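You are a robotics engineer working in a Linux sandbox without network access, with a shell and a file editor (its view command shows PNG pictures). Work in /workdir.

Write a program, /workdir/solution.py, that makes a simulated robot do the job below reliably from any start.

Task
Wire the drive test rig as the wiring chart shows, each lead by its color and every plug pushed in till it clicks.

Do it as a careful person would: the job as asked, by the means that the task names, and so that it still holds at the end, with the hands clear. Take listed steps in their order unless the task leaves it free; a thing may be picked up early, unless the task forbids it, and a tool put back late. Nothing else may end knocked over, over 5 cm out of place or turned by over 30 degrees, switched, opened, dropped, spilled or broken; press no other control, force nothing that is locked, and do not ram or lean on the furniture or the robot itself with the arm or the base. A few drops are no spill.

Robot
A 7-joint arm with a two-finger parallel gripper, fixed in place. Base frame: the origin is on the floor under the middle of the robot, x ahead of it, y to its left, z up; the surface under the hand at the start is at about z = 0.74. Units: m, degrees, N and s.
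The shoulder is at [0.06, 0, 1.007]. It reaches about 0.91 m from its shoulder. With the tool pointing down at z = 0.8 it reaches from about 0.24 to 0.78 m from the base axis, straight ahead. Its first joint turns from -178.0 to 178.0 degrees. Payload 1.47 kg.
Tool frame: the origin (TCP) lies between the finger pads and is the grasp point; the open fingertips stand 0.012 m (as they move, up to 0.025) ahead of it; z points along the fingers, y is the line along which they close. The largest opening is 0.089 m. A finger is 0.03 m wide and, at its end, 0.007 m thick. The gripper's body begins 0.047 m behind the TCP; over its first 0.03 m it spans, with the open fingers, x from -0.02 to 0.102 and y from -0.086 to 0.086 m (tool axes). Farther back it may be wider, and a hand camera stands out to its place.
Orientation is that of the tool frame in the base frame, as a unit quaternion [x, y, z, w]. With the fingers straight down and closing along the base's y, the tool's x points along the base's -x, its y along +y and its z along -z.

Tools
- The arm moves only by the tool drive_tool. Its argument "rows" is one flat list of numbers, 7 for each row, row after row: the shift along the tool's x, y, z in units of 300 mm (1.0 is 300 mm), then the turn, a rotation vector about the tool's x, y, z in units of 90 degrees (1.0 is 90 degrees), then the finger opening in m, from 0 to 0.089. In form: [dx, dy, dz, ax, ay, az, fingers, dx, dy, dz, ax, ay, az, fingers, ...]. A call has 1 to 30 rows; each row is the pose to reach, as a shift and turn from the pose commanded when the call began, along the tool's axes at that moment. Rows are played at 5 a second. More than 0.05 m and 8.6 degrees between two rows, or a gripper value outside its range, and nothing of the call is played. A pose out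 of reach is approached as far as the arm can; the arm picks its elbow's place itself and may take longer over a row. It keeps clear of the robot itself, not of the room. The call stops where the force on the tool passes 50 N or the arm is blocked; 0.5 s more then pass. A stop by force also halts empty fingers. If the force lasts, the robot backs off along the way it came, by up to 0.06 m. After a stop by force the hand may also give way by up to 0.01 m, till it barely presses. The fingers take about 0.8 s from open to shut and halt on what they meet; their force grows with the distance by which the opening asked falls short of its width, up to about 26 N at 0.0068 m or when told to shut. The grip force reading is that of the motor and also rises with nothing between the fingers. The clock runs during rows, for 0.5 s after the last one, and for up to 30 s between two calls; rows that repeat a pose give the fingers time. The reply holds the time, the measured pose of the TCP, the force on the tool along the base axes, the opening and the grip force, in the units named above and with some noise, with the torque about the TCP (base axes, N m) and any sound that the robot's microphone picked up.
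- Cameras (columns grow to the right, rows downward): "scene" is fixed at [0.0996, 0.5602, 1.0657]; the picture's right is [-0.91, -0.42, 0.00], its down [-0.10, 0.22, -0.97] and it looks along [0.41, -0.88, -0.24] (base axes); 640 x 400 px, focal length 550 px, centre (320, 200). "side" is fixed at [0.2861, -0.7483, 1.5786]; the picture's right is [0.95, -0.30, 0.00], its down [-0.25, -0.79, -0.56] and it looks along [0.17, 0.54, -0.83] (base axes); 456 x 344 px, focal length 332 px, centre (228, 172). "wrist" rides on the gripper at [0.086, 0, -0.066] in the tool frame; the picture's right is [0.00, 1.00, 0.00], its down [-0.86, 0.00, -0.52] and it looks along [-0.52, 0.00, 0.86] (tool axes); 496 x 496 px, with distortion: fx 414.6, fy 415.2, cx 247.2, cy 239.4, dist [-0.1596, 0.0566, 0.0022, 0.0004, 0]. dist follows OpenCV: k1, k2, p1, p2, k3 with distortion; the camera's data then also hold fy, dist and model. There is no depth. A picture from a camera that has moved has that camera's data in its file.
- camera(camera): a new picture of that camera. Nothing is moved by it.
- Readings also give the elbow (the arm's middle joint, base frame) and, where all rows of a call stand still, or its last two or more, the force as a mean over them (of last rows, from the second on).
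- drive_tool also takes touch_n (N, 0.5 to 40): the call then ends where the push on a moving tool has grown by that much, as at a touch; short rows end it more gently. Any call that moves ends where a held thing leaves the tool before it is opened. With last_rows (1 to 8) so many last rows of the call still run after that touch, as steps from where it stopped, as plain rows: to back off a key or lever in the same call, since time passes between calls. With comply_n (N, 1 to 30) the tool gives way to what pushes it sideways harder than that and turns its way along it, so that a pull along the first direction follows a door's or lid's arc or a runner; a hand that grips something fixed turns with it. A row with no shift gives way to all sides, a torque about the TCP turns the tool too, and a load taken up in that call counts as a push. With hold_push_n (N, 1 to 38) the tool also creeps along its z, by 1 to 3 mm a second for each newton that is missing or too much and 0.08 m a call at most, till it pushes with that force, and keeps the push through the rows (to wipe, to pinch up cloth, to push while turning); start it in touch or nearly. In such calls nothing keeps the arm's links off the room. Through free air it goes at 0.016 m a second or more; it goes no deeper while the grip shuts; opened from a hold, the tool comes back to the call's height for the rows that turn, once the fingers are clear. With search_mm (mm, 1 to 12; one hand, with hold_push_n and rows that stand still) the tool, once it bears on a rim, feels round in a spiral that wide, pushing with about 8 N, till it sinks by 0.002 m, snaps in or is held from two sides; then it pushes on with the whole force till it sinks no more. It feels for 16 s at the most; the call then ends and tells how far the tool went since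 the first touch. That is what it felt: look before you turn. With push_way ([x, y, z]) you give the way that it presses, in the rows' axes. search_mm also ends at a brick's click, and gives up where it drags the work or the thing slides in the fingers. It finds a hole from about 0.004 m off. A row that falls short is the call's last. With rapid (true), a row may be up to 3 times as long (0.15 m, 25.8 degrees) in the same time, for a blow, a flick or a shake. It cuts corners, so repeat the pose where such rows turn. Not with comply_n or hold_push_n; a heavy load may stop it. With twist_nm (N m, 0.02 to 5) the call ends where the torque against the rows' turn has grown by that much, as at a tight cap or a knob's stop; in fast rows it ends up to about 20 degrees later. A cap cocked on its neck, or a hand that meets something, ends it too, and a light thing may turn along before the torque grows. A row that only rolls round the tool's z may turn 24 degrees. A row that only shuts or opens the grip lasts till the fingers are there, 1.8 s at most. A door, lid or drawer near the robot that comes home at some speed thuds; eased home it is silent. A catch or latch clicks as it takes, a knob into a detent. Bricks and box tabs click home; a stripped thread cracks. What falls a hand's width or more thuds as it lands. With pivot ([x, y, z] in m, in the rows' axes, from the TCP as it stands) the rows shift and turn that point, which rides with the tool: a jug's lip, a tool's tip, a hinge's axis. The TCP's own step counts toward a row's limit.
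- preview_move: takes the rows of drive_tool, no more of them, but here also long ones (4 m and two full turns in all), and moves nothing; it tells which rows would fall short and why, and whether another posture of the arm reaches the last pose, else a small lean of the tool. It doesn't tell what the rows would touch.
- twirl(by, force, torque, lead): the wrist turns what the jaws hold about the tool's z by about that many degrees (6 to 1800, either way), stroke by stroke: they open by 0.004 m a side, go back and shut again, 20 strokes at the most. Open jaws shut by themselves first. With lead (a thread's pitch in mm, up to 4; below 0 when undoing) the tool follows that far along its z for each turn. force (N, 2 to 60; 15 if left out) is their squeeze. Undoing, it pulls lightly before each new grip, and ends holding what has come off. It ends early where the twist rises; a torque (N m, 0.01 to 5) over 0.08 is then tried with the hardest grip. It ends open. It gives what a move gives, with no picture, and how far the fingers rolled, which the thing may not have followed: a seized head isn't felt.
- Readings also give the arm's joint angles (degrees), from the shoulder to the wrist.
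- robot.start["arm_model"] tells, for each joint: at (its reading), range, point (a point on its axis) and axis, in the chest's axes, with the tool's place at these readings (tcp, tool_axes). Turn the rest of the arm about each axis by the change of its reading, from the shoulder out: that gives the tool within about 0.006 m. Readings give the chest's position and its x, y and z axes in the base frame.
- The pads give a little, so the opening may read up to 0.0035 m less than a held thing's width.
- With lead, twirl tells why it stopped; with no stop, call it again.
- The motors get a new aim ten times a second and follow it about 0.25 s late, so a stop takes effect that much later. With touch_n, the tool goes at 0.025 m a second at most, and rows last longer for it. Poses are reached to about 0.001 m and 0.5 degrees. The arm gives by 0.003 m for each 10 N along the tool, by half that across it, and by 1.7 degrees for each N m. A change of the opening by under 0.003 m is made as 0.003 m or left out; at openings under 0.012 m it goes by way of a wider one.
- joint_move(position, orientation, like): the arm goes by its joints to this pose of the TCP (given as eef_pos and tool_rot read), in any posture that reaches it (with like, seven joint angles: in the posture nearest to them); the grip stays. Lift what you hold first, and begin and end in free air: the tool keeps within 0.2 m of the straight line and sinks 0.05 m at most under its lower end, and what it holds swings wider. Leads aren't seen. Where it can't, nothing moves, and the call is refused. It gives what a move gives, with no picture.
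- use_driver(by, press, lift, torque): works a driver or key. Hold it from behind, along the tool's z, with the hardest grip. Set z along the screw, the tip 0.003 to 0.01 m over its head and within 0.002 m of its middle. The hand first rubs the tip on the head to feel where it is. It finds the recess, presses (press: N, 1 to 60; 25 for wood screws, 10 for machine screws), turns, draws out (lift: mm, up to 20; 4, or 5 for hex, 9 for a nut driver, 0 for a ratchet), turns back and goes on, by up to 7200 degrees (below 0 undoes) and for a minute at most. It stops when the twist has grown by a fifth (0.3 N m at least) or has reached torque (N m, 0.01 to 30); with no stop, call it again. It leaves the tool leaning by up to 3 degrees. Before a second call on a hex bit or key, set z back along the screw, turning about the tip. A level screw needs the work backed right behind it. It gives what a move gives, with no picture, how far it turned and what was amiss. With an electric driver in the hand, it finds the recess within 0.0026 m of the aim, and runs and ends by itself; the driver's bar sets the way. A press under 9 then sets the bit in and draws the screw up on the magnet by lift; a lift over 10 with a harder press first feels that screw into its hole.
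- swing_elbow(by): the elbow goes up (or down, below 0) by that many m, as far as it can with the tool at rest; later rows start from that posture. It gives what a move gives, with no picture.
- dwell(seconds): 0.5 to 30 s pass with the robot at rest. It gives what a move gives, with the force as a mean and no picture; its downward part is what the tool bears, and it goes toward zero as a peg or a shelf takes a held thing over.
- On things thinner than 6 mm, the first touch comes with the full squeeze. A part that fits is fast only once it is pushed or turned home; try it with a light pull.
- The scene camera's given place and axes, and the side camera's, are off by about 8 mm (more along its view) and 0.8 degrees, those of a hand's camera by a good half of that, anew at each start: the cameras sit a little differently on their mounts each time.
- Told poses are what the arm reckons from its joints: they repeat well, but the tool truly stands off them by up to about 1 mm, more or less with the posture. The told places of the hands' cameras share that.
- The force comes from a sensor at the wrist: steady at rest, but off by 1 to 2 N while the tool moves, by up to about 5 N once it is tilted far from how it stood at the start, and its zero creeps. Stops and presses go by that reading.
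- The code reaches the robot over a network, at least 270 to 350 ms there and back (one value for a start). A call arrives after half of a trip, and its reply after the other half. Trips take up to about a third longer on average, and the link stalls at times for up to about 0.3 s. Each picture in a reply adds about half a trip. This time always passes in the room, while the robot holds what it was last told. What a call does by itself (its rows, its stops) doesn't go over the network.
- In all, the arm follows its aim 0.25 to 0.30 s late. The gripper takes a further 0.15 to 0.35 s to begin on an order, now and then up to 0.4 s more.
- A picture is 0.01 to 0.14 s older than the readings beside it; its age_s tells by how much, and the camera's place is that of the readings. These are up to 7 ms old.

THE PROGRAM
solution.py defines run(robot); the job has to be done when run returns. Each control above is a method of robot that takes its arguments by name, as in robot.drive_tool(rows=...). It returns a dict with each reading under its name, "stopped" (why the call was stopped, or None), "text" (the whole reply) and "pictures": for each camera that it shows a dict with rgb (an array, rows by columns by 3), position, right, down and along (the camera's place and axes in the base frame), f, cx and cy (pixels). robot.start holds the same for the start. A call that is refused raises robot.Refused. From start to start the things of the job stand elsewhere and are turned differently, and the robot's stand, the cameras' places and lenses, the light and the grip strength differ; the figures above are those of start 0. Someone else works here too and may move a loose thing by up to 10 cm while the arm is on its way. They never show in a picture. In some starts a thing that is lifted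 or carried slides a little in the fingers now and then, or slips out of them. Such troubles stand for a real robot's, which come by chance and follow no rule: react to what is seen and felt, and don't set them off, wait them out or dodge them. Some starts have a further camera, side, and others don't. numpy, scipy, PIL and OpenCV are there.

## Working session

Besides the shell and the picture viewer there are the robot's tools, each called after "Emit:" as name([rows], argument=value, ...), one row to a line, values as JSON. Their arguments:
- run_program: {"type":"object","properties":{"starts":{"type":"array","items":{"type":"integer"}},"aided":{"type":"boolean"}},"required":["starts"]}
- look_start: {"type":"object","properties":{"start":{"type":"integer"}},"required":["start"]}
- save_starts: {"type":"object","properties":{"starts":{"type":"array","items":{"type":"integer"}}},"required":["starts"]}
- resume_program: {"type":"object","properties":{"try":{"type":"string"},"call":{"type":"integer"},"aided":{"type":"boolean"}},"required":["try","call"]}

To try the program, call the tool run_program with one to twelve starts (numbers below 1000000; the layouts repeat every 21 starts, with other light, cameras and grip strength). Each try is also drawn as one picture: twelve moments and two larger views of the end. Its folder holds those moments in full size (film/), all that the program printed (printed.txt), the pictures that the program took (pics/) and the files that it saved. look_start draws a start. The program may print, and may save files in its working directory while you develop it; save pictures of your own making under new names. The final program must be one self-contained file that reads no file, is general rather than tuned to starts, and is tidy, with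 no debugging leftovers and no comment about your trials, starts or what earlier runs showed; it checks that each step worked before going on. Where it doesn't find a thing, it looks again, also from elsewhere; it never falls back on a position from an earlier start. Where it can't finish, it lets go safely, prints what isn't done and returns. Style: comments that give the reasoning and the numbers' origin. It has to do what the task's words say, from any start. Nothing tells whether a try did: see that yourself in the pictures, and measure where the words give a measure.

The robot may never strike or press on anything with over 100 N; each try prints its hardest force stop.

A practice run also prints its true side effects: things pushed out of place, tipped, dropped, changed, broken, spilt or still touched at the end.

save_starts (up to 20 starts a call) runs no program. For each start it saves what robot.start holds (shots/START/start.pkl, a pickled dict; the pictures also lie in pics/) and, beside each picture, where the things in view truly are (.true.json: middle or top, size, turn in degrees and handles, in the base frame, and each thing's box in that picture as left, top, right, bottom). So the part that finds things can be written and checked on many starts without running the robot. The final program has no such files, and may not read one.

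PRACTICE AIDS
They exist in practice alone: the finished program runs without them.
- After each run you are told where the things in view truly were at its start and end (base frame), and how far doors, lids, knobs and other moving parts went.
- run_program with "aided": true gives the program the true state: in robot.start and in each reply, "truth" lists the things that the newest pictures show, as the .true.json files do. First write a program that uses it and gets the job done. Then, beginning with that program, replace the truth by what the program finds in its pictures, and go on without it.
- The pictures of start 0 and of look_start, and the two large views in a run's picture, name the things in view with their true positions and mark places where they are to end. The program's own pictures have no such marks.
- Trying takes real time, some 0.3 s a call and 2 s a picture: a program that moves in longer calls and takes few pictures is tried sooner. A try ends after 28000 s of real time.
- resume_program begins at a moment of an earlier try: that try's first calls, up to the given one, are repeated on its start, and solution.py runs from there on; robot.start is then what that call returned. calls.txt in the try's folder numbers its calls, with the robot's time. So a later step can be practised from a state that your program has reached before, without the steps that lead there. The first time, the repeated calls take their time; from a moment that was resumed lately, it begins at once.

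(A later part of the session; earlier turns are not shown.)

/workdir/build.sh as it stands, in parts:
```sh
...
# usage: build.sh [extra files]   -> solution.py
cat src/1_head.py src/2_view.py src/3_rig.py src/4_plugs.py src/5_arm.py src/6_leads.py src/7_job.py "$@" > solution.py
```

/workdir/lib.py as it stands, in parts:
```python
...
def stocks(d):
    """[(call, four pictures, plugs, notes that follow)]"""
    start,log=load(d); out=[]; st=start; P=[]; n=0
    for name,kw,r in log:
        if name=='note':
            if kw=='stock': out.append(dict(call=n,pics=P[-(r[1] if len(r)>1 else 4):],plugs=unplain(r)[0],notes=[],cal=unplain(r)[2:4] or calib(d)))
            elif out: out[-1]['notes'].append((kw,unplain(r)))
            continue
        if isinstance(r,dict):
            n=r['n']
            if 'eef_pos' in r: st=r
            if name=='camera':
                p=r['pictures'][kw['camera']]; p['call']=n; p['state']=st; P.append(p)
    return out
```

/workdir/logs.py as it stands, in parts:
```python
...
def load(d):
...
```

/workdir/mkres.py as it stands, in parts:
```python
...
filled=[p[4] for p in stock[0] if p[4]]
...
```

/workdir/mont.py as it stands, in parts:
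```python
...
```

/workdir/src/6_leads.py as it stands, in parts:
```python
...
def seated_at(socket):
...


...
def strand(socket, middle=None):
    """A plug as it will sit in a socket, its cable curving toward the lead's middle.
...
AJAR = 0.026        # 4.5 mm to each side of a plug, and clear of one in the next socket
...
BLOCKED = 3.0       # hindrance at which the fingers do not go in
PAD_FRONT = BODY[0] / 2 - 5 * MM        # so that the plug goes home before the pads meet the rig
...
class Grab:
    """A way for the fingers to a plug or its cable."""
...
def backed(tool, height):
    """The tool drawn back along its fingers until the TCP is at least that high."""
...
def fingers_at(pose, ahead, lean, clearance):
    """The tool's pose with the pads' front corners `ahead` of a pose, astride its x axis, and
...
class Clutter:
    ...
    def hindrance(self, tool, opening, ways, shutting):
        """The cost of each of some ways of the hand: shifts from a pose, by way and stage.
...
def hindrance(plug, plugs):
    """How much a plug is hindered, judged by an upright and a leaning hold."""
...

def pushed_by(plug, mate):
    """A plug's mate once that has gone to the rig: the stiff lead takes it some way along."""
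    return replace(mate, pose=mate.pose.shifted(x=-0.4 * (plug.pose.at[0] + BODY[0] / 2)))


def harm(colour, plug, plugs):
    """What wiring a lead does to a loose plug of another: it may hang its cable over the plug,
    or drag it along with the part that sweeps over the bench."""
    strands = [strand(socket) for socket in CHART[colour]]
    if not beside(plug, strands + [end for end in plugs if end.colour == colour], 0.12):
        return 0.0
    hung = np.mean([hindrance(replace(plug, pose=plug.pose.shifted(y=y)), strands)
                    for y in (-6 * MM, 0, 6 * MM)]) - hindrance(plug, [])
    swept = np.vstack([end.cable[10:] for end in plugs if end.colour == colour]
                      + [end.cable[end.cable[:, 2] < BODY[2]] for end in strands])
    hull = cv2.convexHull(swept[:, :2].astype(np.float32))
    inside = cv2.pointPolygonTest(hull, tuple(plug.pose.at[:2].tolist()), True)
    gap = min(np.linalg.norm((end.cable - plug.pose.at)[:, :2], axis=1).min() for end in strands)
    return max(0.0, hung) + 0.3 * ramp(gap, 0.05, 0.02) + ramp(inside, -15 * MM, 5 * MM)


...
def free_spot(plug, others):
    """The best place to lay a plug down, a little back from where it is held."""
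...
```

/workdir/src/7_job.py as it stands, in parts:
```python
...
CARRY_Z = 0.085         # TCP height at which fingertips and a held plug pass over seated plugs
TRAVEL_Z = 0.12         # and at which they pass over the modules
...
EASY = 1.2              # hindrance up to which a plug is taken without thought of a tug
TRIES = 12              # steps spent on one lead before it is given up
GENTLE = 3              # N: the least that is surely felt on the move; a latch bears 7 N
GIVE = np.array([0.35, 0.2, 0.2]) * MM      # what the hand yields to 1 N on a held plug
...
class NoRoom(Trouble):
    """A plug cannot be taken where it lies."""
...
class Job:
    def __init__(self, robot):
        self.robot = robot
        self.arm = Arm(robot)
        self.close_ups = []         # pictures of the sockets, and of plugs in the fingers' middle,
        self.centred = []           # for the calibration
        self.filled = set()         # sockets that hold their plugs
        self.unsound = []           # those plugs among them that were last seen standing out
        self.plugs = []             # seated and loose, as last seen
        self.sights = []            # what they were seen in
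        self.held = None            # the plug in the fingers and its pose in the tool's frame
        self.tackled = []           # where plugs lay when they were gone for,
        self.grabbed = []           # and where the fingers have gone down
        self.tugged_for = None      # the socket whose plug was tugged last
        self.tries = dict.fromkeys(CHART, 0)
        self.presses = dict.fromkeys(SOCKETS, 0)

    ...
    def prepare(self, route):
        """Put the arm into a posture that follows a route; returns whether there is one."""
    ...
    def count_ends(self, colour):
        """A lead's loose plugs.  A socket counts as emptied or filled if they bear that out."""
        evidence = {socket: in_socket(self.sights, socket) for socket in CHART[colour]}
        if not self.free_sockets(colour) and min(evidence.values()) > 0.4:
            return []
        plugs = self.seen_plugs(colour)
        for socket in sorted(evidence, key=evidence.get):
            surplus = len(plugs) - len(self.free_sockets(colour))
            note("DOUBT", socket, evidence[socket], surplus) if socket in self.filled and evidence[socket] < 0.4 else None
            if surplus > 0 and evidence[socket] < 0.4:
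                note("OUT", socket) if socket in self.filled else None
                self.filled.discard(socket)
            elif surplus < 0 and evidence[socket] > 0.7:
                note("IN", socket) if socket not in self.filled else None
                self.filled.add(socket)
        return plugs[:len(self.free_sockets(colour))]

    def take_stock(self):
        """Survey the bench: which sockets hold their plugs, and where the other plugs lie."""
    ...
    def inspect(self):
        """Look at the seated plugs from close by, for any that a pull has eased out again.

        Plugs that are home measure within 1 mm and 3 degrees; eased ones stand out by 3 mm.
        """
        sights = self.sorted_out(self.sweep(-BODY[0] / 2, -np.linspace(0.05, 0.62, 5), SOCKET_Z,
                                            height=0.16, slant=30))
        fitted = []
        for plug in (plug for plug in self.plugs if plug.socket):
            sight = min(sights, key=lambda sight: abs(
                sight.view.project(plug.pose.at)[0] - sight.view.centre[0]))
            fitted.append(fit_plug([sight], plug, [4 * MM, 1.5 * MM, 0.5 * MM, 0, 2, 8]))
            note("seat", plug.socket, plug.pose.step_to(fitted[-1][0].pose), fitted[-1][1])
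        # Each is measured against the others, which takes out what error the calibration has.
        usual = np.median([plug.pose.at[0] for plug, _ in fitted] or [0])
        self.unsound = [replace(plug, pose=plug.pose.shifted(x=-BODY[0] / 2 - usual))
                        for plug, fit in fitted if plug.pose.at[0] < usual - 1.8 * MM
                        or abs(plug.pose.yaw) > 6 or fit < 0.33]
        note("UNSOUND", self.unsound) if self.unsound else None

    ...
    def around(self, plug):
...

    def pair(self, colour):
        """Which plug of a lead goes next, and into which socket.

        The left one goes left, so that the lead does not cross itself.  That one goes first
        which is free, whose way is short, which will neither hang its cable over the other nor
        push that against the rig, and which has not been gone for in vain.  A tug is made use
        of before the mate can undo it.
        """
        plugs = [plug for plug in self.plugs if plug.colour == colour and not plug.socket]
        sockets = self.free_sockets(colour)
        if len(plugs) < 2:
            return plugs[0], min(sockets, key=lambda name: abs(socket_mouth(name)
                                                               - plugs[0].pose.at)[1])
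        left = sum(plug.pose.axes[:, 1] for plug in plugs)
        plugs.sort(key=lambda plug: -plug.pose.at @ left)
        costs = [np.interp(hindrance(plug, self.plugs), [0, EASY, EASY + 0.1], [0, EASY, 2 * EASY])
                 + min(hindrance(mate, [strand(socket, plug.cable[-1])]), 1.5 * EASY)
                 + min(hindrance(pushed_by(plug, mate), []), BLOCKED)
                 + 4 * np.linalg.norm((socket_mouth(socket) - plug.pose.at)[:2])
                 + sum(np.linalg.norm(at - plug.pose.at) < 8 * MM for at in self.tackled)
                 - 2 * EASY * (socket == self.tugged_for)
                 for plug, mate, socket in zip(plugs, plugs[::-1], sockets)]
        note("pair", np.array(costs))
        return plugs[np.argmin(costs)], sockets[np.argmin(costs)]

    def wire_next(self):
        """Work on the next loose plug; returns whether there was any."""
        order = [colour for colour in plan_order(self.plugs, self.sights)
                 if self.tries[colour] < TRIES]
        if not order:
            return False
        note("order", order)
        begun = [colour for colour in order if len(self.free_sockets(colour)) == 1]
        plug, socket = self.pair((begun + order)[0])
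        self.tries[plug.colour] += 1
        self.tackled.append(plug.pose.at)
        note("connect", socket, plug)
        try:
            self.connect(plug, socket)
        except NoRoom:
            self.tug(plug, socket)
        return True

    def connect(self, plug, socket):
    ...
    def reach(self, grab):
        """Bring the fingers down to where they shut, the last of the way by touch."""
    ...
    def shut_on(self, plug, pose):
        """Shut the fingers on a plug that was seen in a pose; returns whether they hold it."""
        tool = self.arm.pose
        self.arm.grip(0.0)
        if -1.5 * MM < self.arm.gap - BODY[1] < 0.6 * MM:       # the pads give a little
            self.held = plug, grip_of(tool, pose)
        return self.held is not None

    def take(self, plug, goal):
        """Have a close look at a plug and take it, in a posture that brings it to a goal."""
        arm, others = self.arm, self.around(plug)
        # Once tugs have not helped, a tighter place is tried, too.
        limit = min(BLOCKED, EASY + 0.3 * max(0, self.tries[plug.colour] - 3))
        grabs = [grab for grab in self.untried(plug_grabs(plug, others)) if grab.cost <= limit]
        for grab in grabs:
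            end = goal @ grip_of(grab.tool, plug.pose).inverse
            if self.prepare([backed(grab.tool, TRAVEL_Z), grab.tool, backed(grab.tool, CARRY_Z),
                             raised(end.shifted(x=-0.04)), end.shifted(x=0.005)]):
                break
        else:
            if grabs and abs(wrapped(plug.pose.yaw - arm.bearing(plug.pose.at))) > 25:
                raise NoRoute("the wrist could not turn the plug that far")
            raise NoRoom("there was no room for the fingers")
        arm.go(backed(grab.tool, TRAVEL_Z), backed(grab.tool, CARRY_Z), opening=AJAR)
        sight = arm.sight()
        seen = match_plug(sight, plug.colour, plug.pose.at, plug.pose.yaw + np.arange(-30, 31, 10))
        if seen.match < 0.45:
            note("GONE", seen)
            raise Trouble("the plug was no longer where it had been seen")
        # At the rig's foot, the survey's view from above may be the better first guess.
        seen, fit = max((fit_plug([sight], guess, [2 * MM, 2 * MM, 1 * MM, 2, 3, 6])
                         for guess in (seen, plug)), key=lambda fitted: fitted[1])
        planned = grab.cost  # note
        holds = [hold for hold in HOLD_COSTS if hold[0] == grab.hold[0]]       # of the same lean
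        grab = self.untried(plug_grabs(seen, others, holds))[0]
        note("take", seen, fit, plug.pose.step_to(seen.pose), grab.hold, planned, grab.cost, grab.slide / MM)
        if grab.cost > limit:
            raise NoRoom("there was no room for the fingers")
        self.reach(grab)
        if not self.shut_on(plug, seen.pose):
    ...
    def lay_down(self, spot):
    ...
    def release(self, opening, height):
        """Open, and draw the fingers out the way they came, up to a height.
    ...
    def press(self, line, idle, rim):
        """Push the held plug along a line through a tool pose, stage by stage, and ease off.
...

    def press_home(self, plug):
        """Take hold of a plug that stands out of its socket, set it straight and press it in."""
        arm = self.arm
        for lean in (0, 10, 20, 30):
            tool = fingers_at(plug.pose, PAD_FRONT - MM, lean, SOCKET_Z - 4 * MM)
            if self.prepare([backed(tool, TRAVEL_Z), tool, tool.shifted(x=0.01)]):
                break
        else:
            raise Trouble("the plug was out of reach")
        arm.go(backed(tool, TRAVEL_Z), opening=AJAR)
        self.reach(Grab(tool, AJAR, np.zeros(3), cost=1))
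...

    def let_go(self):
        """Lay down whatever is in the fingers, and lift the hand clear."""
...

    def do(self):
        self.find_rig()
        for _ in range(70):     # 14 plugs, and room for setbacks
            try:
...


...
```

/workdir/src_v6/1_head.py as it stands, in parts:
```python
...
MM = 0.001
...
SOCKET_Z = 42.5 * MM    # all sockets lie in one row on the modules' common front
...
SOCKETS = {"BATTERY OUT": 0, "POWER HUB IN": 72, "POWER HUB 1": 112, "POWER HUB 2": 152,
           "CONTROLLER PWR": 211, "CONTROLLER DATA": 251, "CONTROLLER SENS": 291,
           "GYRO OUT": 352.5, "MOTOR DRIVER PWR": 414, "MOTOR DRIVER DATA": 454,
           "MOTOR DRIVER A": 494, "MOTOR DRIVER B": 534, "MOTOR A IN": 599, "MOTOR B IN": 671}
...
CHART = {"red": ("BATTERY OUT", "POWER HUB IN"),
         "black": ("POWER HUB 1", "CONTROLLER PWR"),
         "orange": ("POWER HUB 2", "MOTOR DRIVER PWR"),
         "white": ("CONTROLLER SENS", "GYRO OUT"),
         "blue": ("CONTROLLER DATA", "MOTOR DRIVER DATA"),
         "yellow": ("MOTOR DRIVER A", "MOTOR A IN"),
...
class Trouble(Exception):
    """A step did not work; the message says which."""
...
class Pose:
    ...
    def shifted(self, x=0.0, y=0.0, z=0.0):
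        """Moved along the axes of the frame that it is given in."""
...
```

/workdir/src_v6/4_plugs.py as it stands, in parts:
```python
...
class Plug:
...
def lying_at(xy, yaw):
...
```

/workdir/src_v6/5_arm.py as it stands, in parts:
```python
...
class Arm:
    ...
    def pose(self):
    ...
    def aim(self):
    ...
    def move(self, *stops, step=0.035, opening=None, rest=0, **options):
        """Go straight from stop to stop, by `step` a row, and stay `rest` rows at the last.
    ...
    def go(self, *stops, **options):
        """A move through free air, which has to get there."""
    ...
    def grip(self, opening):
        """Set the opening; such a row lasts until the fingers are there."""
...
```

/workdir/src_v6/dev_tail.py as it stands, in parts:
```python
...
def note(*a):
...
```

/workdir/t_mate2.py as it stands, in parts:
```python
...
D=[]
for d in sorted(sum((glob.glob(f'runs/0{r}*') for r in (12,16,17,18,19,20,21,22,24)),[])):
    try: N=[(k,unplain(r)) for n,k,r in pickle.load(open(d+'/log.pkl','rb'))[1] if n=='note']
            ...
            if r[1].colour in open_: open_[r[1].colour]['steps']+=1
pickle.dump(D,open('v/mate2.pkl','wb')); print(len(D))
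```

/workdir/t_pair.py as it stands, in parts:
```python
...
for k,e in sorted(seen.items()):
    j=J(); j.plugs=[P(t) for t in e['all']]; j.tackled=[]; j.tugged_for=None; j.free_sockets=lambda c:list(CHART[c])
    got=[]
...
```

```bash
cd /workdir; cut -c1-140 runs/030_start110/loud.txt | sed 's/ p-\?[0-9.]* r-\?[0-9.]*//g; s/  */ /g' | grep -v 'SLID\|FLIP' | head -40; python t_seq.py 030:110:240:400:130 030:110:400:520:130 030:110:520:790:130
```

```text
#149 DRAW red 4.686 [0. 0. 0.]
#282 TUG black<[ -25.2 -103.3 6.5] y-0.0>0.87 <[-169.3 -105.7 28.9] y-43.0> 6.657 [-21.94 20.46 0. ] [-20. 4
#304 TUG black<[ -21.6 -107.8 6.5] y-0.0>0.84 <[ -97.3 -108. 28.9] y7.0> 7.406 [-1.46 11.91 8. ] [-20. -45. 
#307 TROUBLE something lay in the fingers' way
#322 TUG black<[ -24. -109. 6.5] y-0.0>0.83 <[ -70.4 -104.7 26.3] y-1.5> 4.267 [ 0.31 12. 8. ] [-70. 15. 0
#327 TAUT [-0.0583 0.0123 0.0001] [ 1.1 -0.3 -0.4]
#330 HOOKED <[-113.6 -96.1 118.4] y-1.3> [ 2. -0.1 -1.6]
#345 TUG black<[ -51. -115.3 6.5] y-10.0>0.89 <[-170.9 -96.1 28.9] y-41.0> 4.282 [-22.64 19.68 0. ] [-20. 
#365 TUG black<[ -37.5 -125.2 6.5] y-20.0>0.81 <[ -82.3 -111.5 26.3] y-8.0> 5.213 [ 1.67 11.88 8. ] [-45. 45. 
#370 TAUT [-0.0443 0.0459 -0.0015] [ 2. -0.9 0. ]
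#373 HOOKED <[-118.1 -77.6 90.8] y-8.1> [ 0.8 -0. -1.2]
#388 TUG black<[ -54. -103.3 6.5] y-10.0>0.90 <[-93.4 -97.1 28.9] y-6.0> 4.912 [ -3.76 -35.8 8. ] [-45. 15
#408 TUG black<[ -49.5 -107.5 6.5] y-30.0>0.88 <[-75. -92.8 22.6] y-30.0> 6.542 [-18. -31.18 8. ] [-45. 30
#411 TROUBLE something lay in the fingers' way
#426 TUG black<[-39. -92.2 6.5] y-40.0>0.77 <[-99.1 -56.2 26.3] y-16.0> 7.966 [ 6.62 23.07 8. ] [-45. -30. 0.]
#431 TAUT [-0.0325 -0.0207 -0.0001] [ 0.5 -0.2 -0.1]
#453 JOLT <[ -72.3 -165. 86.1] y-2.8> [ 0.91 2.38 -1.84] 0.017
#453 TROUBLE the way was blocked
#457 HOOKED <[-113.8 -123.9 136.4] y-2.8> [-0.1 0.2 -0.3]
#472 TUG black<[ -47.4 -127.9 6.5] y-20.0>0.67 <[-132.6 -86.2 26.3] y-38.5> 4.250 [-7.47 -9.39 8. ] [-70. 0. 
#475 TROUBLE something lay in the fingers' way
#490 TUG black<[ -48.6 -117.1 6.5] y-30.0>0.86 <[-149.8 -72.8 28.9] y-42.0> 5.320 [-22.29 20.07 0. ] [-45. 
#493 TROUBLE something lay in the fingers' way
#672 TUG green<[ -43.5 -621.7 6.5] y10.0>0.90 <[ -78.1 -626.9 26.3] y8.0> 1.082 [0. 0. 0.] [-45. -15. 0.]
#699 DRAW green 14.886 [-12.19 -8.74 0. ]
#742 UNSOUND [red<[-14.8 -72.6 42.4] y2.6>0.00, black<[ -14.9 -110.8 42.3] y-1.7>0.00]
#760 PRESS POWER HUB IN False 0.017 [0.16 0.16 0.86]
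```

View /workdir/v/a.png

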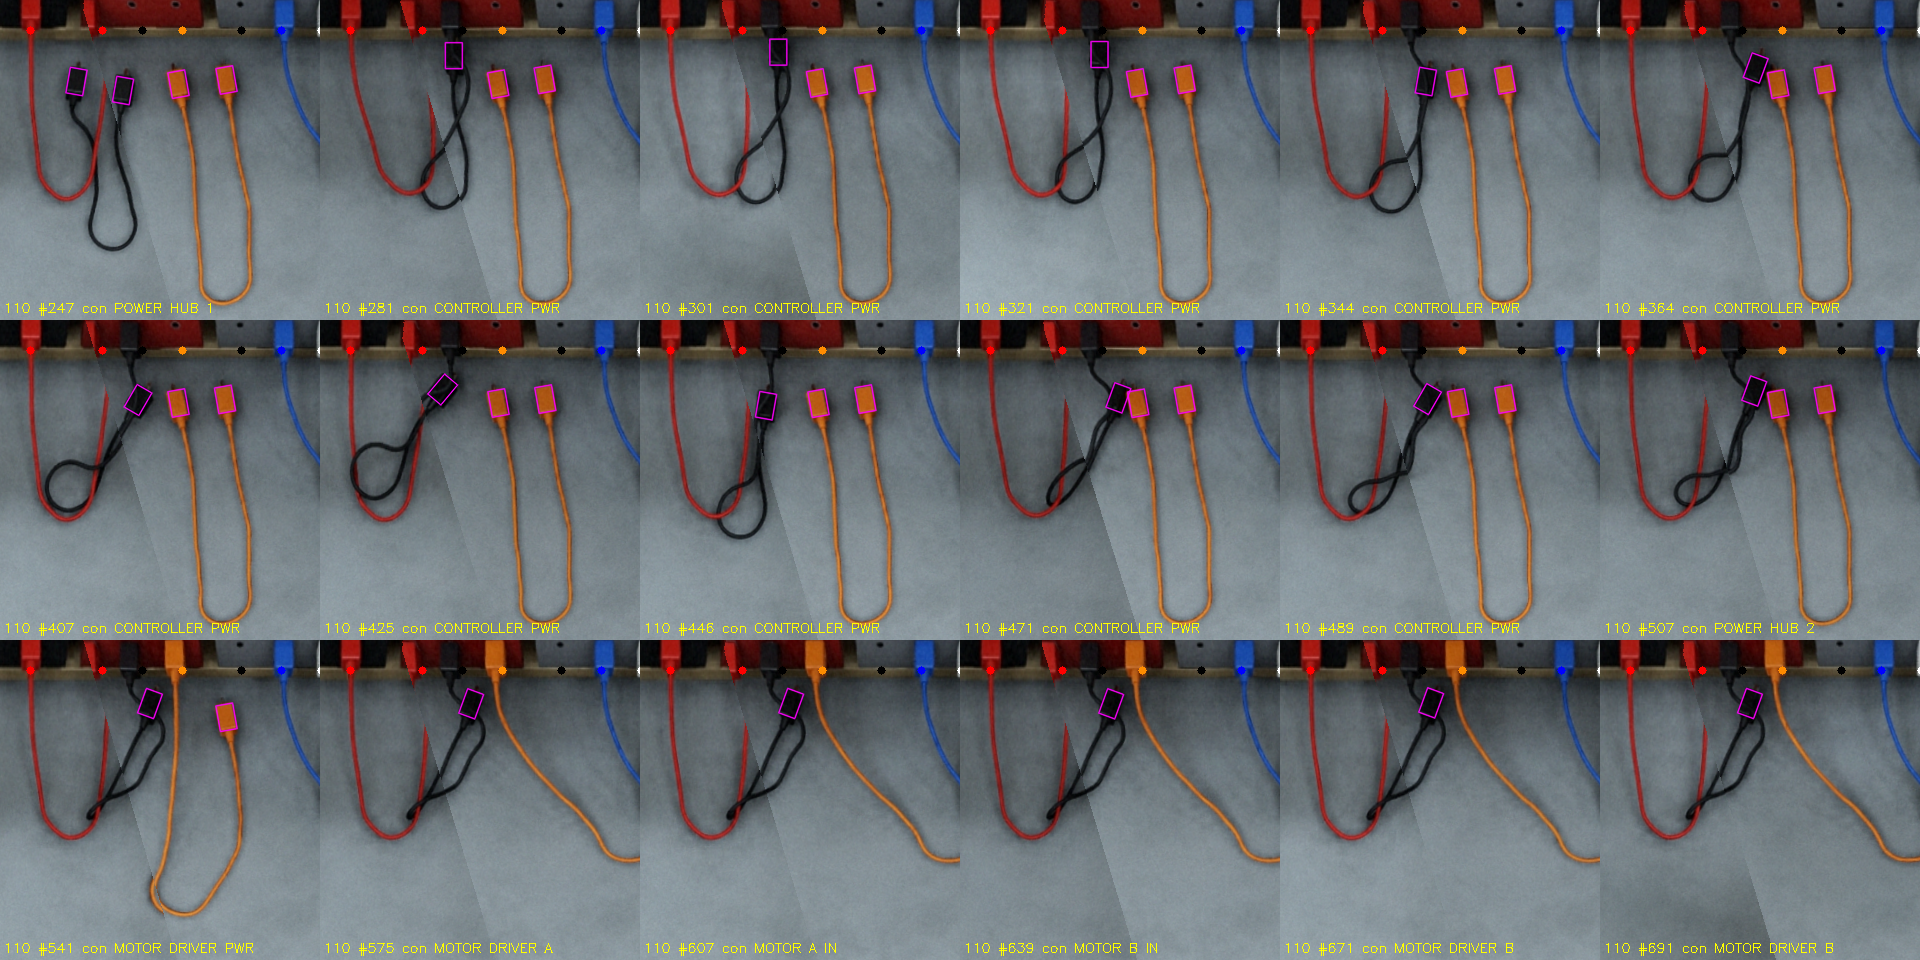

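```bash
cd /workdir; sed -i 's/(12,16,17,18,19,20,21,22,24)/(21,22,24,30)/' t_mate2.py; python t_mate2.py; python - <<'E'
from lib import *
D=pickle.load(open('v/mate2.pkl','rb'))
def P(t): return Plug(t[0],lying_at(t[1],t[2]) if not t[4] else seated_at(t[4]),0,t[4],t[3])
for e in D:
    A=[P(t) for t in e['all']]; a,b=[min((p for p in A if p.colour==e['a'][0]),key=lambda p:np.linalg.norm(p.pose.at-e[k][1])) for k in 'ab']
    o=[s for s in CHART[a.colour] if s!=e['sock']][0]
    h=hindrance(b,[strand(e['sock'],a.cable[-1])]); h2=hindrance(pushed_by(a,b),[strand(e['sock'],a.cable[-1])])
    if max(h,h2)>1.5 or e['steps']>2: print('%-8s %-3s'%(e['d'].replace('start',''),a.colour[:3]),'now %.1f %.1f'%(hindrance(a,A),hindrance(b,A)),'cover %.1f %.1f'%(h,h2),'alt %.1f %.1f'%(hindrance(a,[strand(o,b.cable[-1])]),hindrance(pushed_by(b,a),[strand(o,b.cable[-1])])),'steps',e['steps'],(b.pose.at[:2]/MM).round(),(e['c'][1][:2]/MM).round(),-SOCKETS[e['sock']])
E
```

```text
280
021_21   ora now 0.7 1.9 cover 0.3 6.1 alt 0.1 0.3 steps 7 [ -46. -244.] [ -12. -212.] -152
021_29   bla now 0.1 11.4 cover 0.3 6.1 alt 4.2 5.4 steps 2 [-34. -73.] [-31. -85.] -211
021_29   gre now 0.1 8.1 cover 0.1 0.3 alt 2.4 7.2 steps 3 [ -45. -508.] [ -23. -504.] -671
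022_42   ora now 0.7 2.8 cover 0.3 6.1 alt 0.1 0.3 steps 11 [ -48. -244.] [ -13. -210.] -152
022_43   red now 0.1 0.1 cover 0.1 5.2 alt 0.1 0.3 steps 1 [-64. -28.] [-28. -44.] 0
022_50   gre now 0.1 7.7 cover 0.1 0.3 alt 2.4 7.2 steps 3 [ -44. -510.] [ -22. -504.] -671
022_54   blu now 0.1 3.8 cover 3.8 6.1 alt 0.1 0.1 steps 2 [ -23. -427.] [ -20. -428.] -454
022_61   ora now 0.1 2.5 cover 0.1 5.9 alt 0.1 0.1 steps 3 [ -55. -252.] [ -53. -254.] -152
024_49   blu now 0.1 1.7 cover 0.1 0.1 alt 0.1 0.1 steps 4 [ -77. -409.] [ -76. -409.] -454
024_63   ora now 0.9 1.7 cover 0.3 6.1 alt 0.1 0.3 steps 11 [ -46. -244.] [ -12. -214.] -152
024_82   ora now 0.1 2.5 cover 0.1 5.6 alt 0.1 0.1 steps 2 [ -54. -251.] [ -52. -252.] -152
024_84   red now 0.1 0.4 cover 0.1 0.1 alt 1.2 0.5 steps 3 [-184. -118.] [-165. -127.] 0
024_84   ora now 0.7 1.4 cover 0.3 6.1 alt 0.1 0.3 steps 3 [ -46. -244.] [ -11. -215.] -152
024_84   gre now 0.1 1.6 cover 0.1 0.1 alt 0.1 0.1 steps 3 [-142. -556.] [-142. -556.] -671
030_110  bla now 0.3 2.2 cover 1.5 5.9 alt 0.1 0.1 steps 11 [-60. -93.] [ -25. -103.] -112
030_113  yel now 0.5 1.0 cover 0.1 0.1 alt 0.1 0.1 steps 4 [-169. -499.] [-155. -495.] -599
030_116  ora now 1.1 1.4 cover 0.1 0.1 alt 0.7 1.0 steps 5 [ -63. -136.] [-18. -92.] -414
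030_117  blu now 0.1 1.4 cover 0.1 0.1 alt 0.1 0.1 steps 4 [-127. -308.] [-106. -286.] -454
030_121  bla now 0.1 0.1 cover 0.2 1.7 alt 0.1 0.3 steps 1 [ -88. -135.] [ -35. -157.] -112
030_124  blu now 0.1 1.1 cover 0.3 0.1 alt 0.1 0.1 steps 4 [-132. -389.] [ -79. -402.] -454
030_124  ora now 1.1 3.6 cover 0.1 1.7 alt 0.1 0.1 steps 3 [-128. -176.] [-102. -159.] -152
```

```bash
cd /workdir; python - <<'E'
s=open('src/6_leads.py').read()
a=s.index('def pushed_by'); b=s.index('def harm(')
s=s[:a]+'''def harm_to_mate(plug, socket, mate):
    """How much a plug's mate is hindered once the plug sits in a socket.

    The cable may come to hang over it, and the stiff lead may push it on toward the rig, by
    up to 0.4 of the plug's own way.
    """
    hanging, advance = [strand(socket, plug.cable[-1])], seated_at(socket).at[0] - plug.pose.at[0]
    return np.mean([hindrance(replace(mate, pose=mate.pose.shifted(x=share * advance)), hanging)
                    for share in (0, 0.4)])


'''+s[b:]
open('src/6_leads.py','w').write(s)
s=open('src/7_job.py').read()
def rep(a,b):
    global s
    assert s.count(a)==1,(s.count(a),a); s=s.replace(a,b)
rep('''                 + min(hindrance(mate, [strand(socket, plug.cable[-1])]), 1.5 * EASY)
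                 + min(hindrance(pushed_by(plug, mate), []), BLOCKED)
''','''                 + harm_to_mate(plug, socket, mate)
''')
rep('''        which is free, whose way is short, which will neither hang its cable over the other nor
        push that against the rig, and which has not been gone for in vain.  A tug is made use
        of before the mate can undo it.
''','''        which is free, which leaves the other free, whose way is short and which has not been
        gone for in vain.  A tug is made use of before the mate can undo it.
''')
rep('''TRIES = 12              # steps spent on one lead before it is given up
''','''PATIENCE = 5            # steps spent on a lead's second plug before the lead is begun afresh
TRIES = 22              # steps spent on one lead before it is given up
''')
rep('''        self.tries = dict.fromkeys(CHART, 0)
''','''        self.tries = dict.fromkeys(CHART, 0)        # steps spent on each lead,
        self.streak = dict.fromkeys(CHART, 0)       # and those since a plug of it went in or out
''')
rep('''        self.tries[plug.colour] += 1
        self.tackled.append(plug.pose.at)
        note("connect", socket, plug)
        try:
''','''        self.tries[plug.colour] += 1
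        self.streak[plug.colour] += 1
        if begun and self.streak[plug.colour] > PATIENCE:
            self.unplug(plug)
            return True
        self.tackled.append(plug.pose.at)
        note("connect", socket, plug)
        try:
''')
rep("self.tries[plug.colour] - 3))","self.streak[plug.colour] - 2))")
rep('''        """Shut the fingers on a plug that was seen in a pose; returns whether they hold it."""
        tool = self.arm.pose
        self.arm.grip(0.0)
''','''        """Shut the fingers on a plug that was seen in a pose; returns whether they hold it.

        They shut by small steps: at full speed, a cable that is caught between a fingertip and
        the plug shoots the plug away and jolts the hand.
        """
        tool = self.arm.pose
        for opening in (0.023, 0.020, 0.017, 0.014, 0.0):
            self.arm.grip(opening)
''')
rep('''                self.filled.add(socket)
                self.release(AJAR, CARRY_Z)
''','''                self.filled.add(socket)
                self.streak[plug.colour] = 0
                self.release(AJAR, CARRY_Z)
''')
a=s.index('    def press_home'); b=s.index('    def let_go')
s=s[:a]+'''    def straddle(self, plug, goal):
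        """Bring the fingers round a seated plug, in a posture that brings it to a goal."""
        arm = self.arm
        for lean in (0, 10, 20, 30):
            tool = fingers_at(plug.pose, PAD_FRONT - MM, lean, SOCKET_Z - 4 * MM)
            if self.prepare([backed(tool, TRAVEL_Z), tool, goal @ plug.pose.inverse @ tool]):
                break
        else:
            raise Trouble("the plug was out of reach")
        arm.go(backed(tool, TRAVEL_Z), opening=AJAR)
        self.reach(Grab(tool, AJAR, np.zeros(3), cost=1))
        arm.move(arm.aim, rest=2)

    def press_home(self, plug):
        """Take hold of a plug that stands out of its socket, set it straight and press it in."""
        arm = self.arm
        self.straddle(plug, plug.pose.shifted(x=0.01))
        idle = arm.force
        if self.shut_on(plug, plug.pose):
            line = seated_at(plug.socket) @ self.held[1].inverse
            arm.move(line.shifted(x=arm.aim.at[0] - line.at[0]), step=MM, rest=2)
            took, _ = self.press(line, idle, rim=-np.inf)
            note("PRESS", plug.socket, took, arm.gap, (arm.pose.at - line.at) / MM)
        elif arm.gap < 10 * MM:
            note("EMPTY", plug.socket)
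            self.filled.discard(plug.socket)
        self.release(AJAR, CARRY_Z)

    def unplug(self, stuck):
        """Pull a stuck plug's mate out again, and lay it down well back and to its own side.

        Tugs move a plug far better while its lead is free at both ends.
        """
        arm = self.arm
        plug = next(end for end in self.plugs if end.colour == stuck.colour and end.socket)
        side = 1 if plug.socket == CHART[plug.colour][0] else -1
        spot = free_spot(replace(plug, pose=lying_at([-0.13, stuck.pose.at[1] + side * 0.08], 0)),
                         self.around(plug))
        note("UNPLUG", plug.socket, stuck, spot)
        self.streak[plug.colour], self.tackled = 0, []
        self.straddle(plug, spot)
        if not self.shut_on(plug, plug.pose):
            raise Trouble("the fingers missed the plug in its socket")
        if not arm.move(arm.aim.shifted(x=-0.025), step=2 * MM, touch_n=18):    # twice the latch
            self.release(AJAR, CARRY_Z)
            raise Trouble("the plug did not come out")
        self.filled.discard(plug.socket)
        self.lay_down(spot)

'''+s[b:]
rep('''        Plugs that are home measure within 1 mm and 3 degrees; eased ones stand out by 3 mm.''','''        Plugs that are home measure within 1.4 mm and 3 degrees; eased ones stand out by 3 mm.''')
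rep("usual - 1.8 * MM","usual - 1.5 * MM")
rep("range(70):     # 14 plugs","range(90):     # 14 plugs")
open('src/7_job.py','w').write(s)
E
python t_pair.py
cat > v/b5.py <<'E'
def only(job, colours, streak):
    global plan_order
    plain = plan_order
    plan_order = lambda plugs, sights: [c for c in plain(plugs, sights) if c in colours]
    job.mend_next = lambda: False
    job.streak[colours[0]] = streak; job.tries[colours[0]] = streak + 1
    job.do()
    print(job.tries, *[l.replace('  ', ' ')[:70] for l in _loud if 'SLID' not in l], sep='\n')
E
cp v/b5.py v/b3.py; echo "def body(job): only(job, ['black'], 5)" >> v/b3.py
python mkres.py runs/030_start110 387 v/b3.py; ./build.sh src/exp.py src/dev_tail.py; sed -n 386,389p runs/030_start110/calls.txt
```

```text
(0, 'orange') MOTOR DRIVER PWR -> POWER HUB 2 [0.85 1.71] [ -94. -252.    6.] 50 mate was [ -93. -294.    6.] 2
(1, 'red') BATTERY OUT -> POWER HUB IN [2.93 0.61] [-64. -28.   6.] -20 mate was [-28. -44.   6.] 1
(4, 'black') POWER HUB 1 -> CONTROLLER PWR [1.21 0.8 ] [-124. -126.    6.] -30 mate was [ -58. -183.    6.] 2
(5, 'black') POWER HUB 1 -> CONTROLLER PWR [4.31 3.03] [-60. -93.   6.] -10 mate was [ -25. -103.    6.] 11
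(10, 'red') BATTERY OUT -> POWER HUB IN [1.29 0.76] [-129.  -19.    6.] -10 mate was [-51. -68.   6.] 1
(11, 'green') MOTOR DRIVER B -> MOTOR B IN [0.71 0.69] [ -89. -685.    6.] -20 mate was [ -86. -684.    6.] 2
(16, 'black') POWER HUB 1 -> CONTROLLER PWR [1.28 0.77] [ -88. -135.    6.] -30 mate was [ -35. -157.    6.] 1
(18, 'white') GYRO OUT -> CONTROLLER SENS [0.7  0.97] [-120. -331.    6.] 10 mate was [ -72. -282.    6.] 1
(19, 'white') CONTROLLER SENS -> GYRO OUT [2.04 0.94] [-174. -286.    6.] -30 mate was [-195. -365.    6.] 1
['BATTERY OUT', 'POWER HUB IN', 'POWER HUB 1', 'CONTROLLER DATA', 'CONTROLLER SENS', 'GYRO OUT', 'MOTOR DRIVER DATA']
386 806.3 s drive_tool
387 806.7 s camera
388 819.9 s preview_move
389 825.0 s drive_tool
```

Emit:
resume_program(try="030_start110", call=387)

```text
start 110: the program ran to its end; ended at 1046 s after 115 calls; force stops 0; side effects: none; picture: runs/033_start110/film.png
truly, at the start (base frame, m): red lead middle [0.405, 0.546, 0.743]; red plug middle [0.501, 0.558, 0.746], turned -97.0 degrees; red plug middle [0.495, 0.511, 0.746], turned -97.0 degrees; black lead middle [0.461, 0.475, 0.743]; black plug middle [0.559, 0.508, 0.746], turned -100.0 degrees; black plug middle [0.551, 0.46, 0.746], turned -100.0 degrees; orange lead middle [0.433, 0.364, 0.742]; orange plug middle [0.556, 0.406, 0.746], turned -77.0 degrees; orange plug middle [0.56, 0.358, 0.746], turned -81.0 degrees; white lead middle [0.46, 0.296, 0.743]; white plug middle [0.551, 0.303, 0.746], turned -104.0 degrees; white plug middle [0.552, 0.254, 0.746], turned -103.0 degrees; blue lead middle [0.402, 0.126, 0.743]; blue plug middle [0.519, 0.141, 0.746], turned -94.0 degrees; blue plug middle [0.516, 0.094, 0.746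], turned -94.0 degrees; yellow lead middle [0.425, 0.031, 0.743]
truly, at the end (base frame, m): red lead middle [0.535, 0.475, 0.783]; red plug middle [0.596, 0.553, 0.782], turned -90.0 degrees; red plug middle [0.596, 0.481, 0.781], turned -90.0 degrees; black lead middle [0.523, 0.374, 0.765]; black plug middle [0.596, 0.441, 0.782], turned -90.0 degrees; black plug middle [0.597, 0.342, 0.782], turned -90.0 degrees; orange lead middle [0.433, 0.364, 0.742]; orange plug middle [0.556, 0.406, 0.746], turned -77.0 degrees; orange plug middle [0.56, 0.358, 0.746], turned -81.0 degrees; white lead middle [0.506, 0.232, 0.763]; white plug middle [0.596, 0.262, 0.782], turned -90.0 degrees; white plug middle [0.596, 0.201, 0.782], turned -90.0 degrees; blue lead middle [0.495, 0.201, 0.763]; blue plug middle [0.598, 0.302, 0.782], turned -90.0 degrees; blue plug middle [0.598, 0.099, 0.782], turned -90.0 degrees; yellow lead middle [0.425, 0.031, 0.743]
{'red': 0, 'black': 9, 'orange': 0, 'white': 0, 'blue': 0, 'yellow': 0, 'green': 0}
#12 UNPLUG POWER HUB 1 black<[ -54. -103.3  6.5] y-10.0 p-0.0 r0.0>0.9
#23 POP
wall 199 cpu 41 calls 115
```

```bash
cd /workdir; cp v/b5.py v/b3.py; echo "def body(job): only(job, ['orange'], 5)" >> v/b3.py
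python mkres.py runs/024_start63 308 v/b3.py; ./build.sh src/exp.py src/dev_tail.py
```

```text
['BATTERY OUT', 'POWER HUB IN', 'POWER HUB 2', 'CONTROLLER SENS', 'GYRO OUT']
```

Emit:
resume_program(try="024_start63", call=308)

```text
start 63: the program ran to its end; ended at 1628 s after 387 calls; force stops 0; side effects: none; picture: runs/034_start63/film.png
truly, at the start (base frame, m): red lead middle [0.282, 0.014, 0.743]; red plug middle [0.377, 0.033, 0.747], turned -93.0 degrees; red plug middle [0.375, -0.015, 0.746], turned -93.0 degrees; black lead middle [0.397, 0.023, 0.743]; black plug middle [0.496, 0.001, 0.746], turned -117.0 degrees; black plug middle [0.475, -0.042, 0.746], turned -117.0 degrees; orange lead middle [0.349, -0.193, 0.743]; orange plug middle [0.449, -0.114, 0.746], turned -65.0 degrees; orange plug middle [0.475, -0.157, 0.746], turned -64.0 degrees; white lead middle [0.363, -0.204, 0.745]; white plug middle [0.458, -0.21, 0.747], turned -110.0 degrees; white plug middle [0.444, -0.257, 0.746], turned -109.0 degrees; blue lead middle [0.338, -0.394, 0.743]; blue plug middle [0.435, -0.326, 0.746], turned -67.0 degrees; blue plug middle [0.454, -0.37, 0.746], turned -67.0 degrees; yellow lead middle [0.399, -0.478, 0.743]
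truly, at the end (base frame, m): red lead middle [0.455, 0.067, 0.766]; red plug middle [0.546, 0.103, 0.782], turned -90.0 degrees; red plug middle [0.546, 0.031, 0.782], turned -90.0 degrees; black lead middle [0.398, 0.005, 0.743]; black plug middle [0.496, 0.0, 0.746], turned -112.0 degrees; black plug middle [0.486, -0.052, 0.746], turned -110.0 degrees; orange lead middle [0.46, -0.151, 0.769]; orange plug middle [0.546, -0.05, 0.782], turned -86.0 degrees; orange plug middle [0.451, -0.21, 0.755], turned 103.0 degrees; white lead middle [0.458, -0.196, 0.772]; white plug middle [0.545, -0.188, 0.781], turned -89.0 degrees; white plug middle [0.546, -0.247, 0.782], turned -97.0 degrees; blue lead middle [0.338, -0.394, 0.743]; blue plug middle [0.435, -0.326, 0.746], turned -67.0 degrees; blue plug middle [0.454, -0.37, 0.746], turned -67.0 degrees; yellow lead middle [0.399, -0.478, 0.743]
Setback: the plug has slid too far back in the fingers.
Setback: the plug was no longer where it had been seen.
Setback: the plug was no longer where it had been seen.
Setback: the plug was no longer where it had been seen.
Setback: the plug was no longer where it had been seen.
Setback: the fingers shut to 0.0 mm, not on the plug's sides.
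Setback: something lay in the fingers' way.
{'red': 0, 'black': 0, 'orange': 22, 'white': 0, 'blue': 0, 'yellow': 0, 'green': 0}
#12 DOUBT CONTROLLER SENS 0.040278368 0
#12 DOUBT GYRO OUT 0.25681892 0
#12 UNPLUG POWER HUB 2 orange<[ -25.5 -142.   6.5] y40.0 p0.0 r0.0>0.9
#25 POP
#41 DOUBT CONTROLLER SENS 0.21847773 0
#41 DOUBT GYRO OUT 0.36223316 0
#44 TUG orange<[ -15.6 -106.6  6.5] y50.0 p0.0 r0.0>0.92 <[ -70.6 -183
#64 TUG orange<[ -25.5 -149.5  6.5] y50.0 p0.0 r0.0>0.94 <[ -62.4 -195
#134 TROUBLE the plug has slid too far back in the fingers
#135 JOLT <[ -95.8 -189.9  38.3] y0.4 p-10.9 r-0.1> [-0.0201 0.04  0.0
#154 GONE orange<[ -82.2 -178.6  6.5] y70.0 p0.0 r0.0>0.43
#154 TROUBLE the plug was no longer where it had been seen
#171 GONE orange<[ -84.3 -178.3  6.5] y80.0 p0.0 r0.0>0.44
#171 TROUBLE the plug was no longer where it had been seen
#188 GONE orange<[ -85.5 -179.5  6.5] y90.0 p0.0 r0.0>0.43
#188 TROUBLE the plug was no longer where it had been seen
#205 GONE orange<[ -85.5 -178.3  6.5] y90.0 p0.0 r0.0>0.44
#205 TROUBLE the plug was no longer where it had been seen
#219 UNPLUG MOTOR DRIVER PWR orange<[ -85.5 -191.5  6.5] y60.0 p0.0 r0
#230 POP
#247 TUG orange<[-130.2 -288.1  6.5] y-30.0 p-0.0 r0.0>0.68 <[-235.1 -
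#267 TUG orange<[-129.6 -288.4  6.5] y-30.0 p-0.0 r0.0>0.68 <[-219.5 -
#296 TROUBLE the fingers shut to 0.0 mm, not on the plug's sides
#348 TUG orange<[-109.8 -272.5  6.5] y-70.0 p-0.0 r0.0>0.70 <[-119.3 -
#351 TROUBLE something lay in the fingers' way
#366 TUG orange<[-106.8 -277.3  6.5] y-70.0 p-0.0 r0.0>0.73 <[ -92.1 -
#371 TAUT [-0.0098 -0.0215 0.0004] [-0.  0.4 1. ]
wall 694 cpu 230 calls 387
```

```bash
cd /workdir; sed -i 's/d=f.runs\/{run}_start{s}.; rig,me=calib(d); sc=int(sc)/d=f"runs\/{run}_start{s}"; sc=int(sc)/; s/im=mosaic(x\[.pics.\],rig,me,0.01)/im=mosaic(x["pics"],*x["cal"],0.01)/' t_seq.py; sed -i 's/cal=unplain(r)\[2:4\] or calib(d)/cal=unplain(r)[2:4]/' lib.py; python t_seq.py 034:63:0:160:270 034:63:210:390:270; python t_close.py 034:63:154 2>&1 | tail -1; python t_seq.py 034:63:0:160:270 034:63:210:390:270
```

```text
(no output)
```

View /workdir/v/a.png

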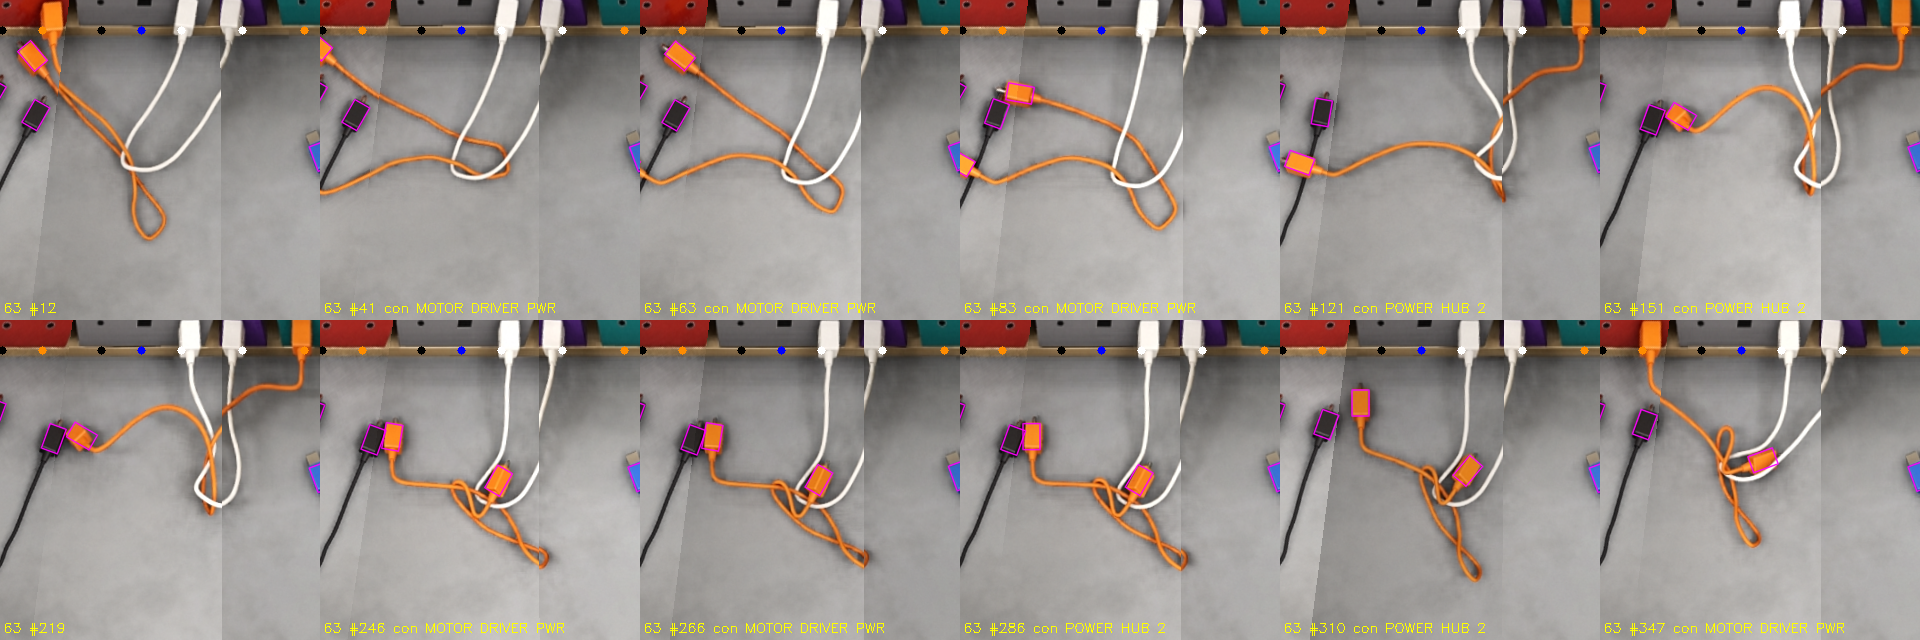

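```bash
cd /workdir; python - <<'E'
s=open('src/7_job.py').read()
def rep(a,b):
    global s
    assert s.count(a)==1,(s.count(a),a); s=s.replace(a,b)
rep('''        spot = free_spot(replace(plug, pose=lying_at([-0.13, stuck.pose.at[1] + side * 0.08], 0)),
                         self.around(plug))
''','''        at = np.array([-0.1, stuck.pose.at[1] + side * 0.06])
        x, y = at - plug.cable[-1, :2]      # in line with its cable, which would keep a kink
        spot = free_spot(replace(plug, pose=lying_at(at, np.degrees(np.arctan2(y, x)))),
                         self.around(plug))
''')
rep('''            note("GONE", seen)
            raise Trouble("the plug was no longer where it had been seen")
''','''            note("GONE", seen)
            if self.times_tackled(plug) > 1:
                raise NoRoom("the plug does not lie flat")
            raise Trouble("the plug was no longer where it had been seen")
''')
rep('''                 + sum(np.linalg.norm(at - plug.pose.at) < 8 * MM for at in self.tackled)
                 - 2 * EASY * (socket == self.tugged_for)
''','''                 + self.times_tackled(plug) - 2 * EASY * (socket == self.tugged_for)
''')
rep('''    def pair(self, colour):''','''    def times_tackled(self, plug):
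        """How often a plug has been gone for where it lies now."""
        return sum(np.linalg.norm(at - plug.pose.at) < 8 * MM for at in self.tackled)

    def pair(self, colour):''')
open('src/7_job.py','w').write(s)
E
sed -i 's/j.tugged_for=None;/j.tugged_for=None; j.times_tackled=lambda p:0;/' t_pair.py; ./build.sh src/exp.py src/dev_tail.py
```

```text
(no output)
```

Emit:
resume_program(try="024_start63", call=308)

```text
start 63: the program ran to its end; ended at 1598 s after 394 calls; force stops 0; side effects: none; picture: runs/035_start63/film.png
truly, at the start (base frame, m): red lead middle [0.282, 0.014, 0.743]; red plug middle [0.377, 0.033, 0.747], turned -93.0 degrees; red plug middle [0.375, -0.015, 0.746], turned -93.0 degrees; black lead middle [0.397, 0.023, 0.743]; black plug middle [0.496, 0.001, 0.746], turned -117.0 degrees; black plug middle [0.475, -0.042, 0.746], turned -117.0 degrees; orange lead middle [0.349, -0.193, 0.743]; orange plug middle [0.449, -0.114, 0.746], turned -65.0 degrees; orange plug middle [0.475, -0.157, 0.746], turned -64.0 degrees; white lead middle [0.363, -0.204, 0.745]; white plug middle [0.458, -0.21, 0.747], turned -110.0 degrees; white plug middle [0.444, -0.257, 0.746], turned -109.0 degrees; blue lead middle [0.338, -0.394, 0.743]; blue plug middle [0.435, -0.326, 0.746], turned -67.0 degrees; blue plug middle [0.454, -0.37, 0.746], turned -67.0 degrees; yellow lead middle [0.399, -0.478, 0.743]
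truly, at the end (base frame, m): red lead middle [0.457, 0.06, 0.762]; red plug middle [0.546, 0.103, 0.782], turned -90.0 degrees; red plug middle [0.546, 0.031, 0.781], turned -90.0 degrees; black lead middle [0.392, 0.027, 0.743]; black plug middle [0.496, 0.0, 0.746], turned -116.0 degrees; black plug middle [0.445, -0.064, 0.746], turned -137.0 degrees; orange lead middle [0.394, -0.098, 0.753]; orange plug middle [0.449, 0.045, 0.75], turned -31.0 degrees; orange plug middle [0.507, -0.086, 0.749], turned -55.0 degrees; white lead middle [0.462, -0.186, 0.764]; white plug middle [0.545, -0.186, 0.782], turned -97.0 degrees; white plug middle [0.545, -0.247, 0.782], turned -97.0 degrees; blue lead middle [0.338, -0.394, 0.743]; blue plug middle [0.435, -0.326, 0.746], turned -67.0 degrees; blue plug middle [0.454, -0.37, 0.746], turned -67.0 degrees; yellow lead middle [0.399, -0.478, 0.743]
Setback: the fingers shut to 12.9 mm, not on the plug's sides.
Setback: the fingers shut to 13.3 mm, not on the plug's sides.
Setback: the fingers shut to 13.3 mm, not on the plug's sides.
Setback: the fingers shut to 12.9 mm, not on the plug's sides.
Setback: the fingers shut to 13.3 mm, not on the plug's sides.
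Setback: the fingers shut to 12.9 mm, not on the plug's sides.
Setback: the fingers shut to 13.3 mm, not on the plug's sides.
Setback: the fingers shut to 12.9 mm, not on the plug's sides.
Setback: the fingers shut to 13.3 mm, not on the plug's sides.
Setback: the fingers shut to 13.3 mm, not on the plug's sides.
Setback: the fingers shut to 12.9 mm, not on the plug's sides.
Setback: the fingers shut to 13.3 mm, not on the plug's sides.
Setback: the fingers shut to 12.9 mm, not on the plug's sides.
{'red': 0, 'black': 0, 'orange': 22, 'white': 0, 'blue': 0, 'yellow': 0, 'green': 0}
#12 DOUBT CONTROLLER SENS 0.052556425 0
#12 DOUBT GYRO OUT 0.23064154 0
#12 UNPLUG POWER HUB 2 orange<[ -25.2 -142.   6.5] y40.0 p0.0 r0.0>0.9
#25 POP
#41 DOUBT CONTROLLER SENS 0.22860034 0
#41 DOUBT GYRO OUT 0.23101637 0
#42 TUG orange<[-15.3 -85.9  6.5] y60.0 p0.0 r0.0>0.90 <[ -73.6 -189.4
#61 DOUBT CONTROLLER SENS 0.27766937 0
#61 DOUBT GYRO OUT 0.35187352 0
#62 TUG orange<[ -34.8 -122.5  6.5] y60.0 p0.0 r0.0>0.91 <[ -82.7 -204
#91 TROUBLE the fingers shut to 12.9 mm, not on the plug's sides
#115 TROUBLE the fingers shut to 13.3 mm, not on the plug's sides
#139 TROUBLE the fingers shut to 13.3 mm, not on the plug's sides
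#163 TROUBLE the fingers shut to 12.9 mm, not on the plug's sides
#187 TROUBLE the fingers shut to 13.3 mm, not on the plug's sides
#211 TROUBLE the fingers shut to 12.9 mm, not on the plug's sides
#235 TROUBLE the fingers shut to 13.3 mm, not on the plug's sides
#259 TROUBLE the fingers shut to 12.9 mm, not on the plug's sides
#283 TROUBLE the fingers shut to 13.3 mm, not on the plug's sides
#307 TROUBLE the fingers shut to 13.3 mm, not on the plug's sides
#331 TROUBLE the fingers shut to 12.9 mm, not on the plug's sides
#355 TROUBLE the fingers shut to 13.3 mm, not on the plug's sides
#379 TROUBLE the fingers shut to 12.9 mm, not on the plug's sides
wall 657 cpu 226 calls 394
```

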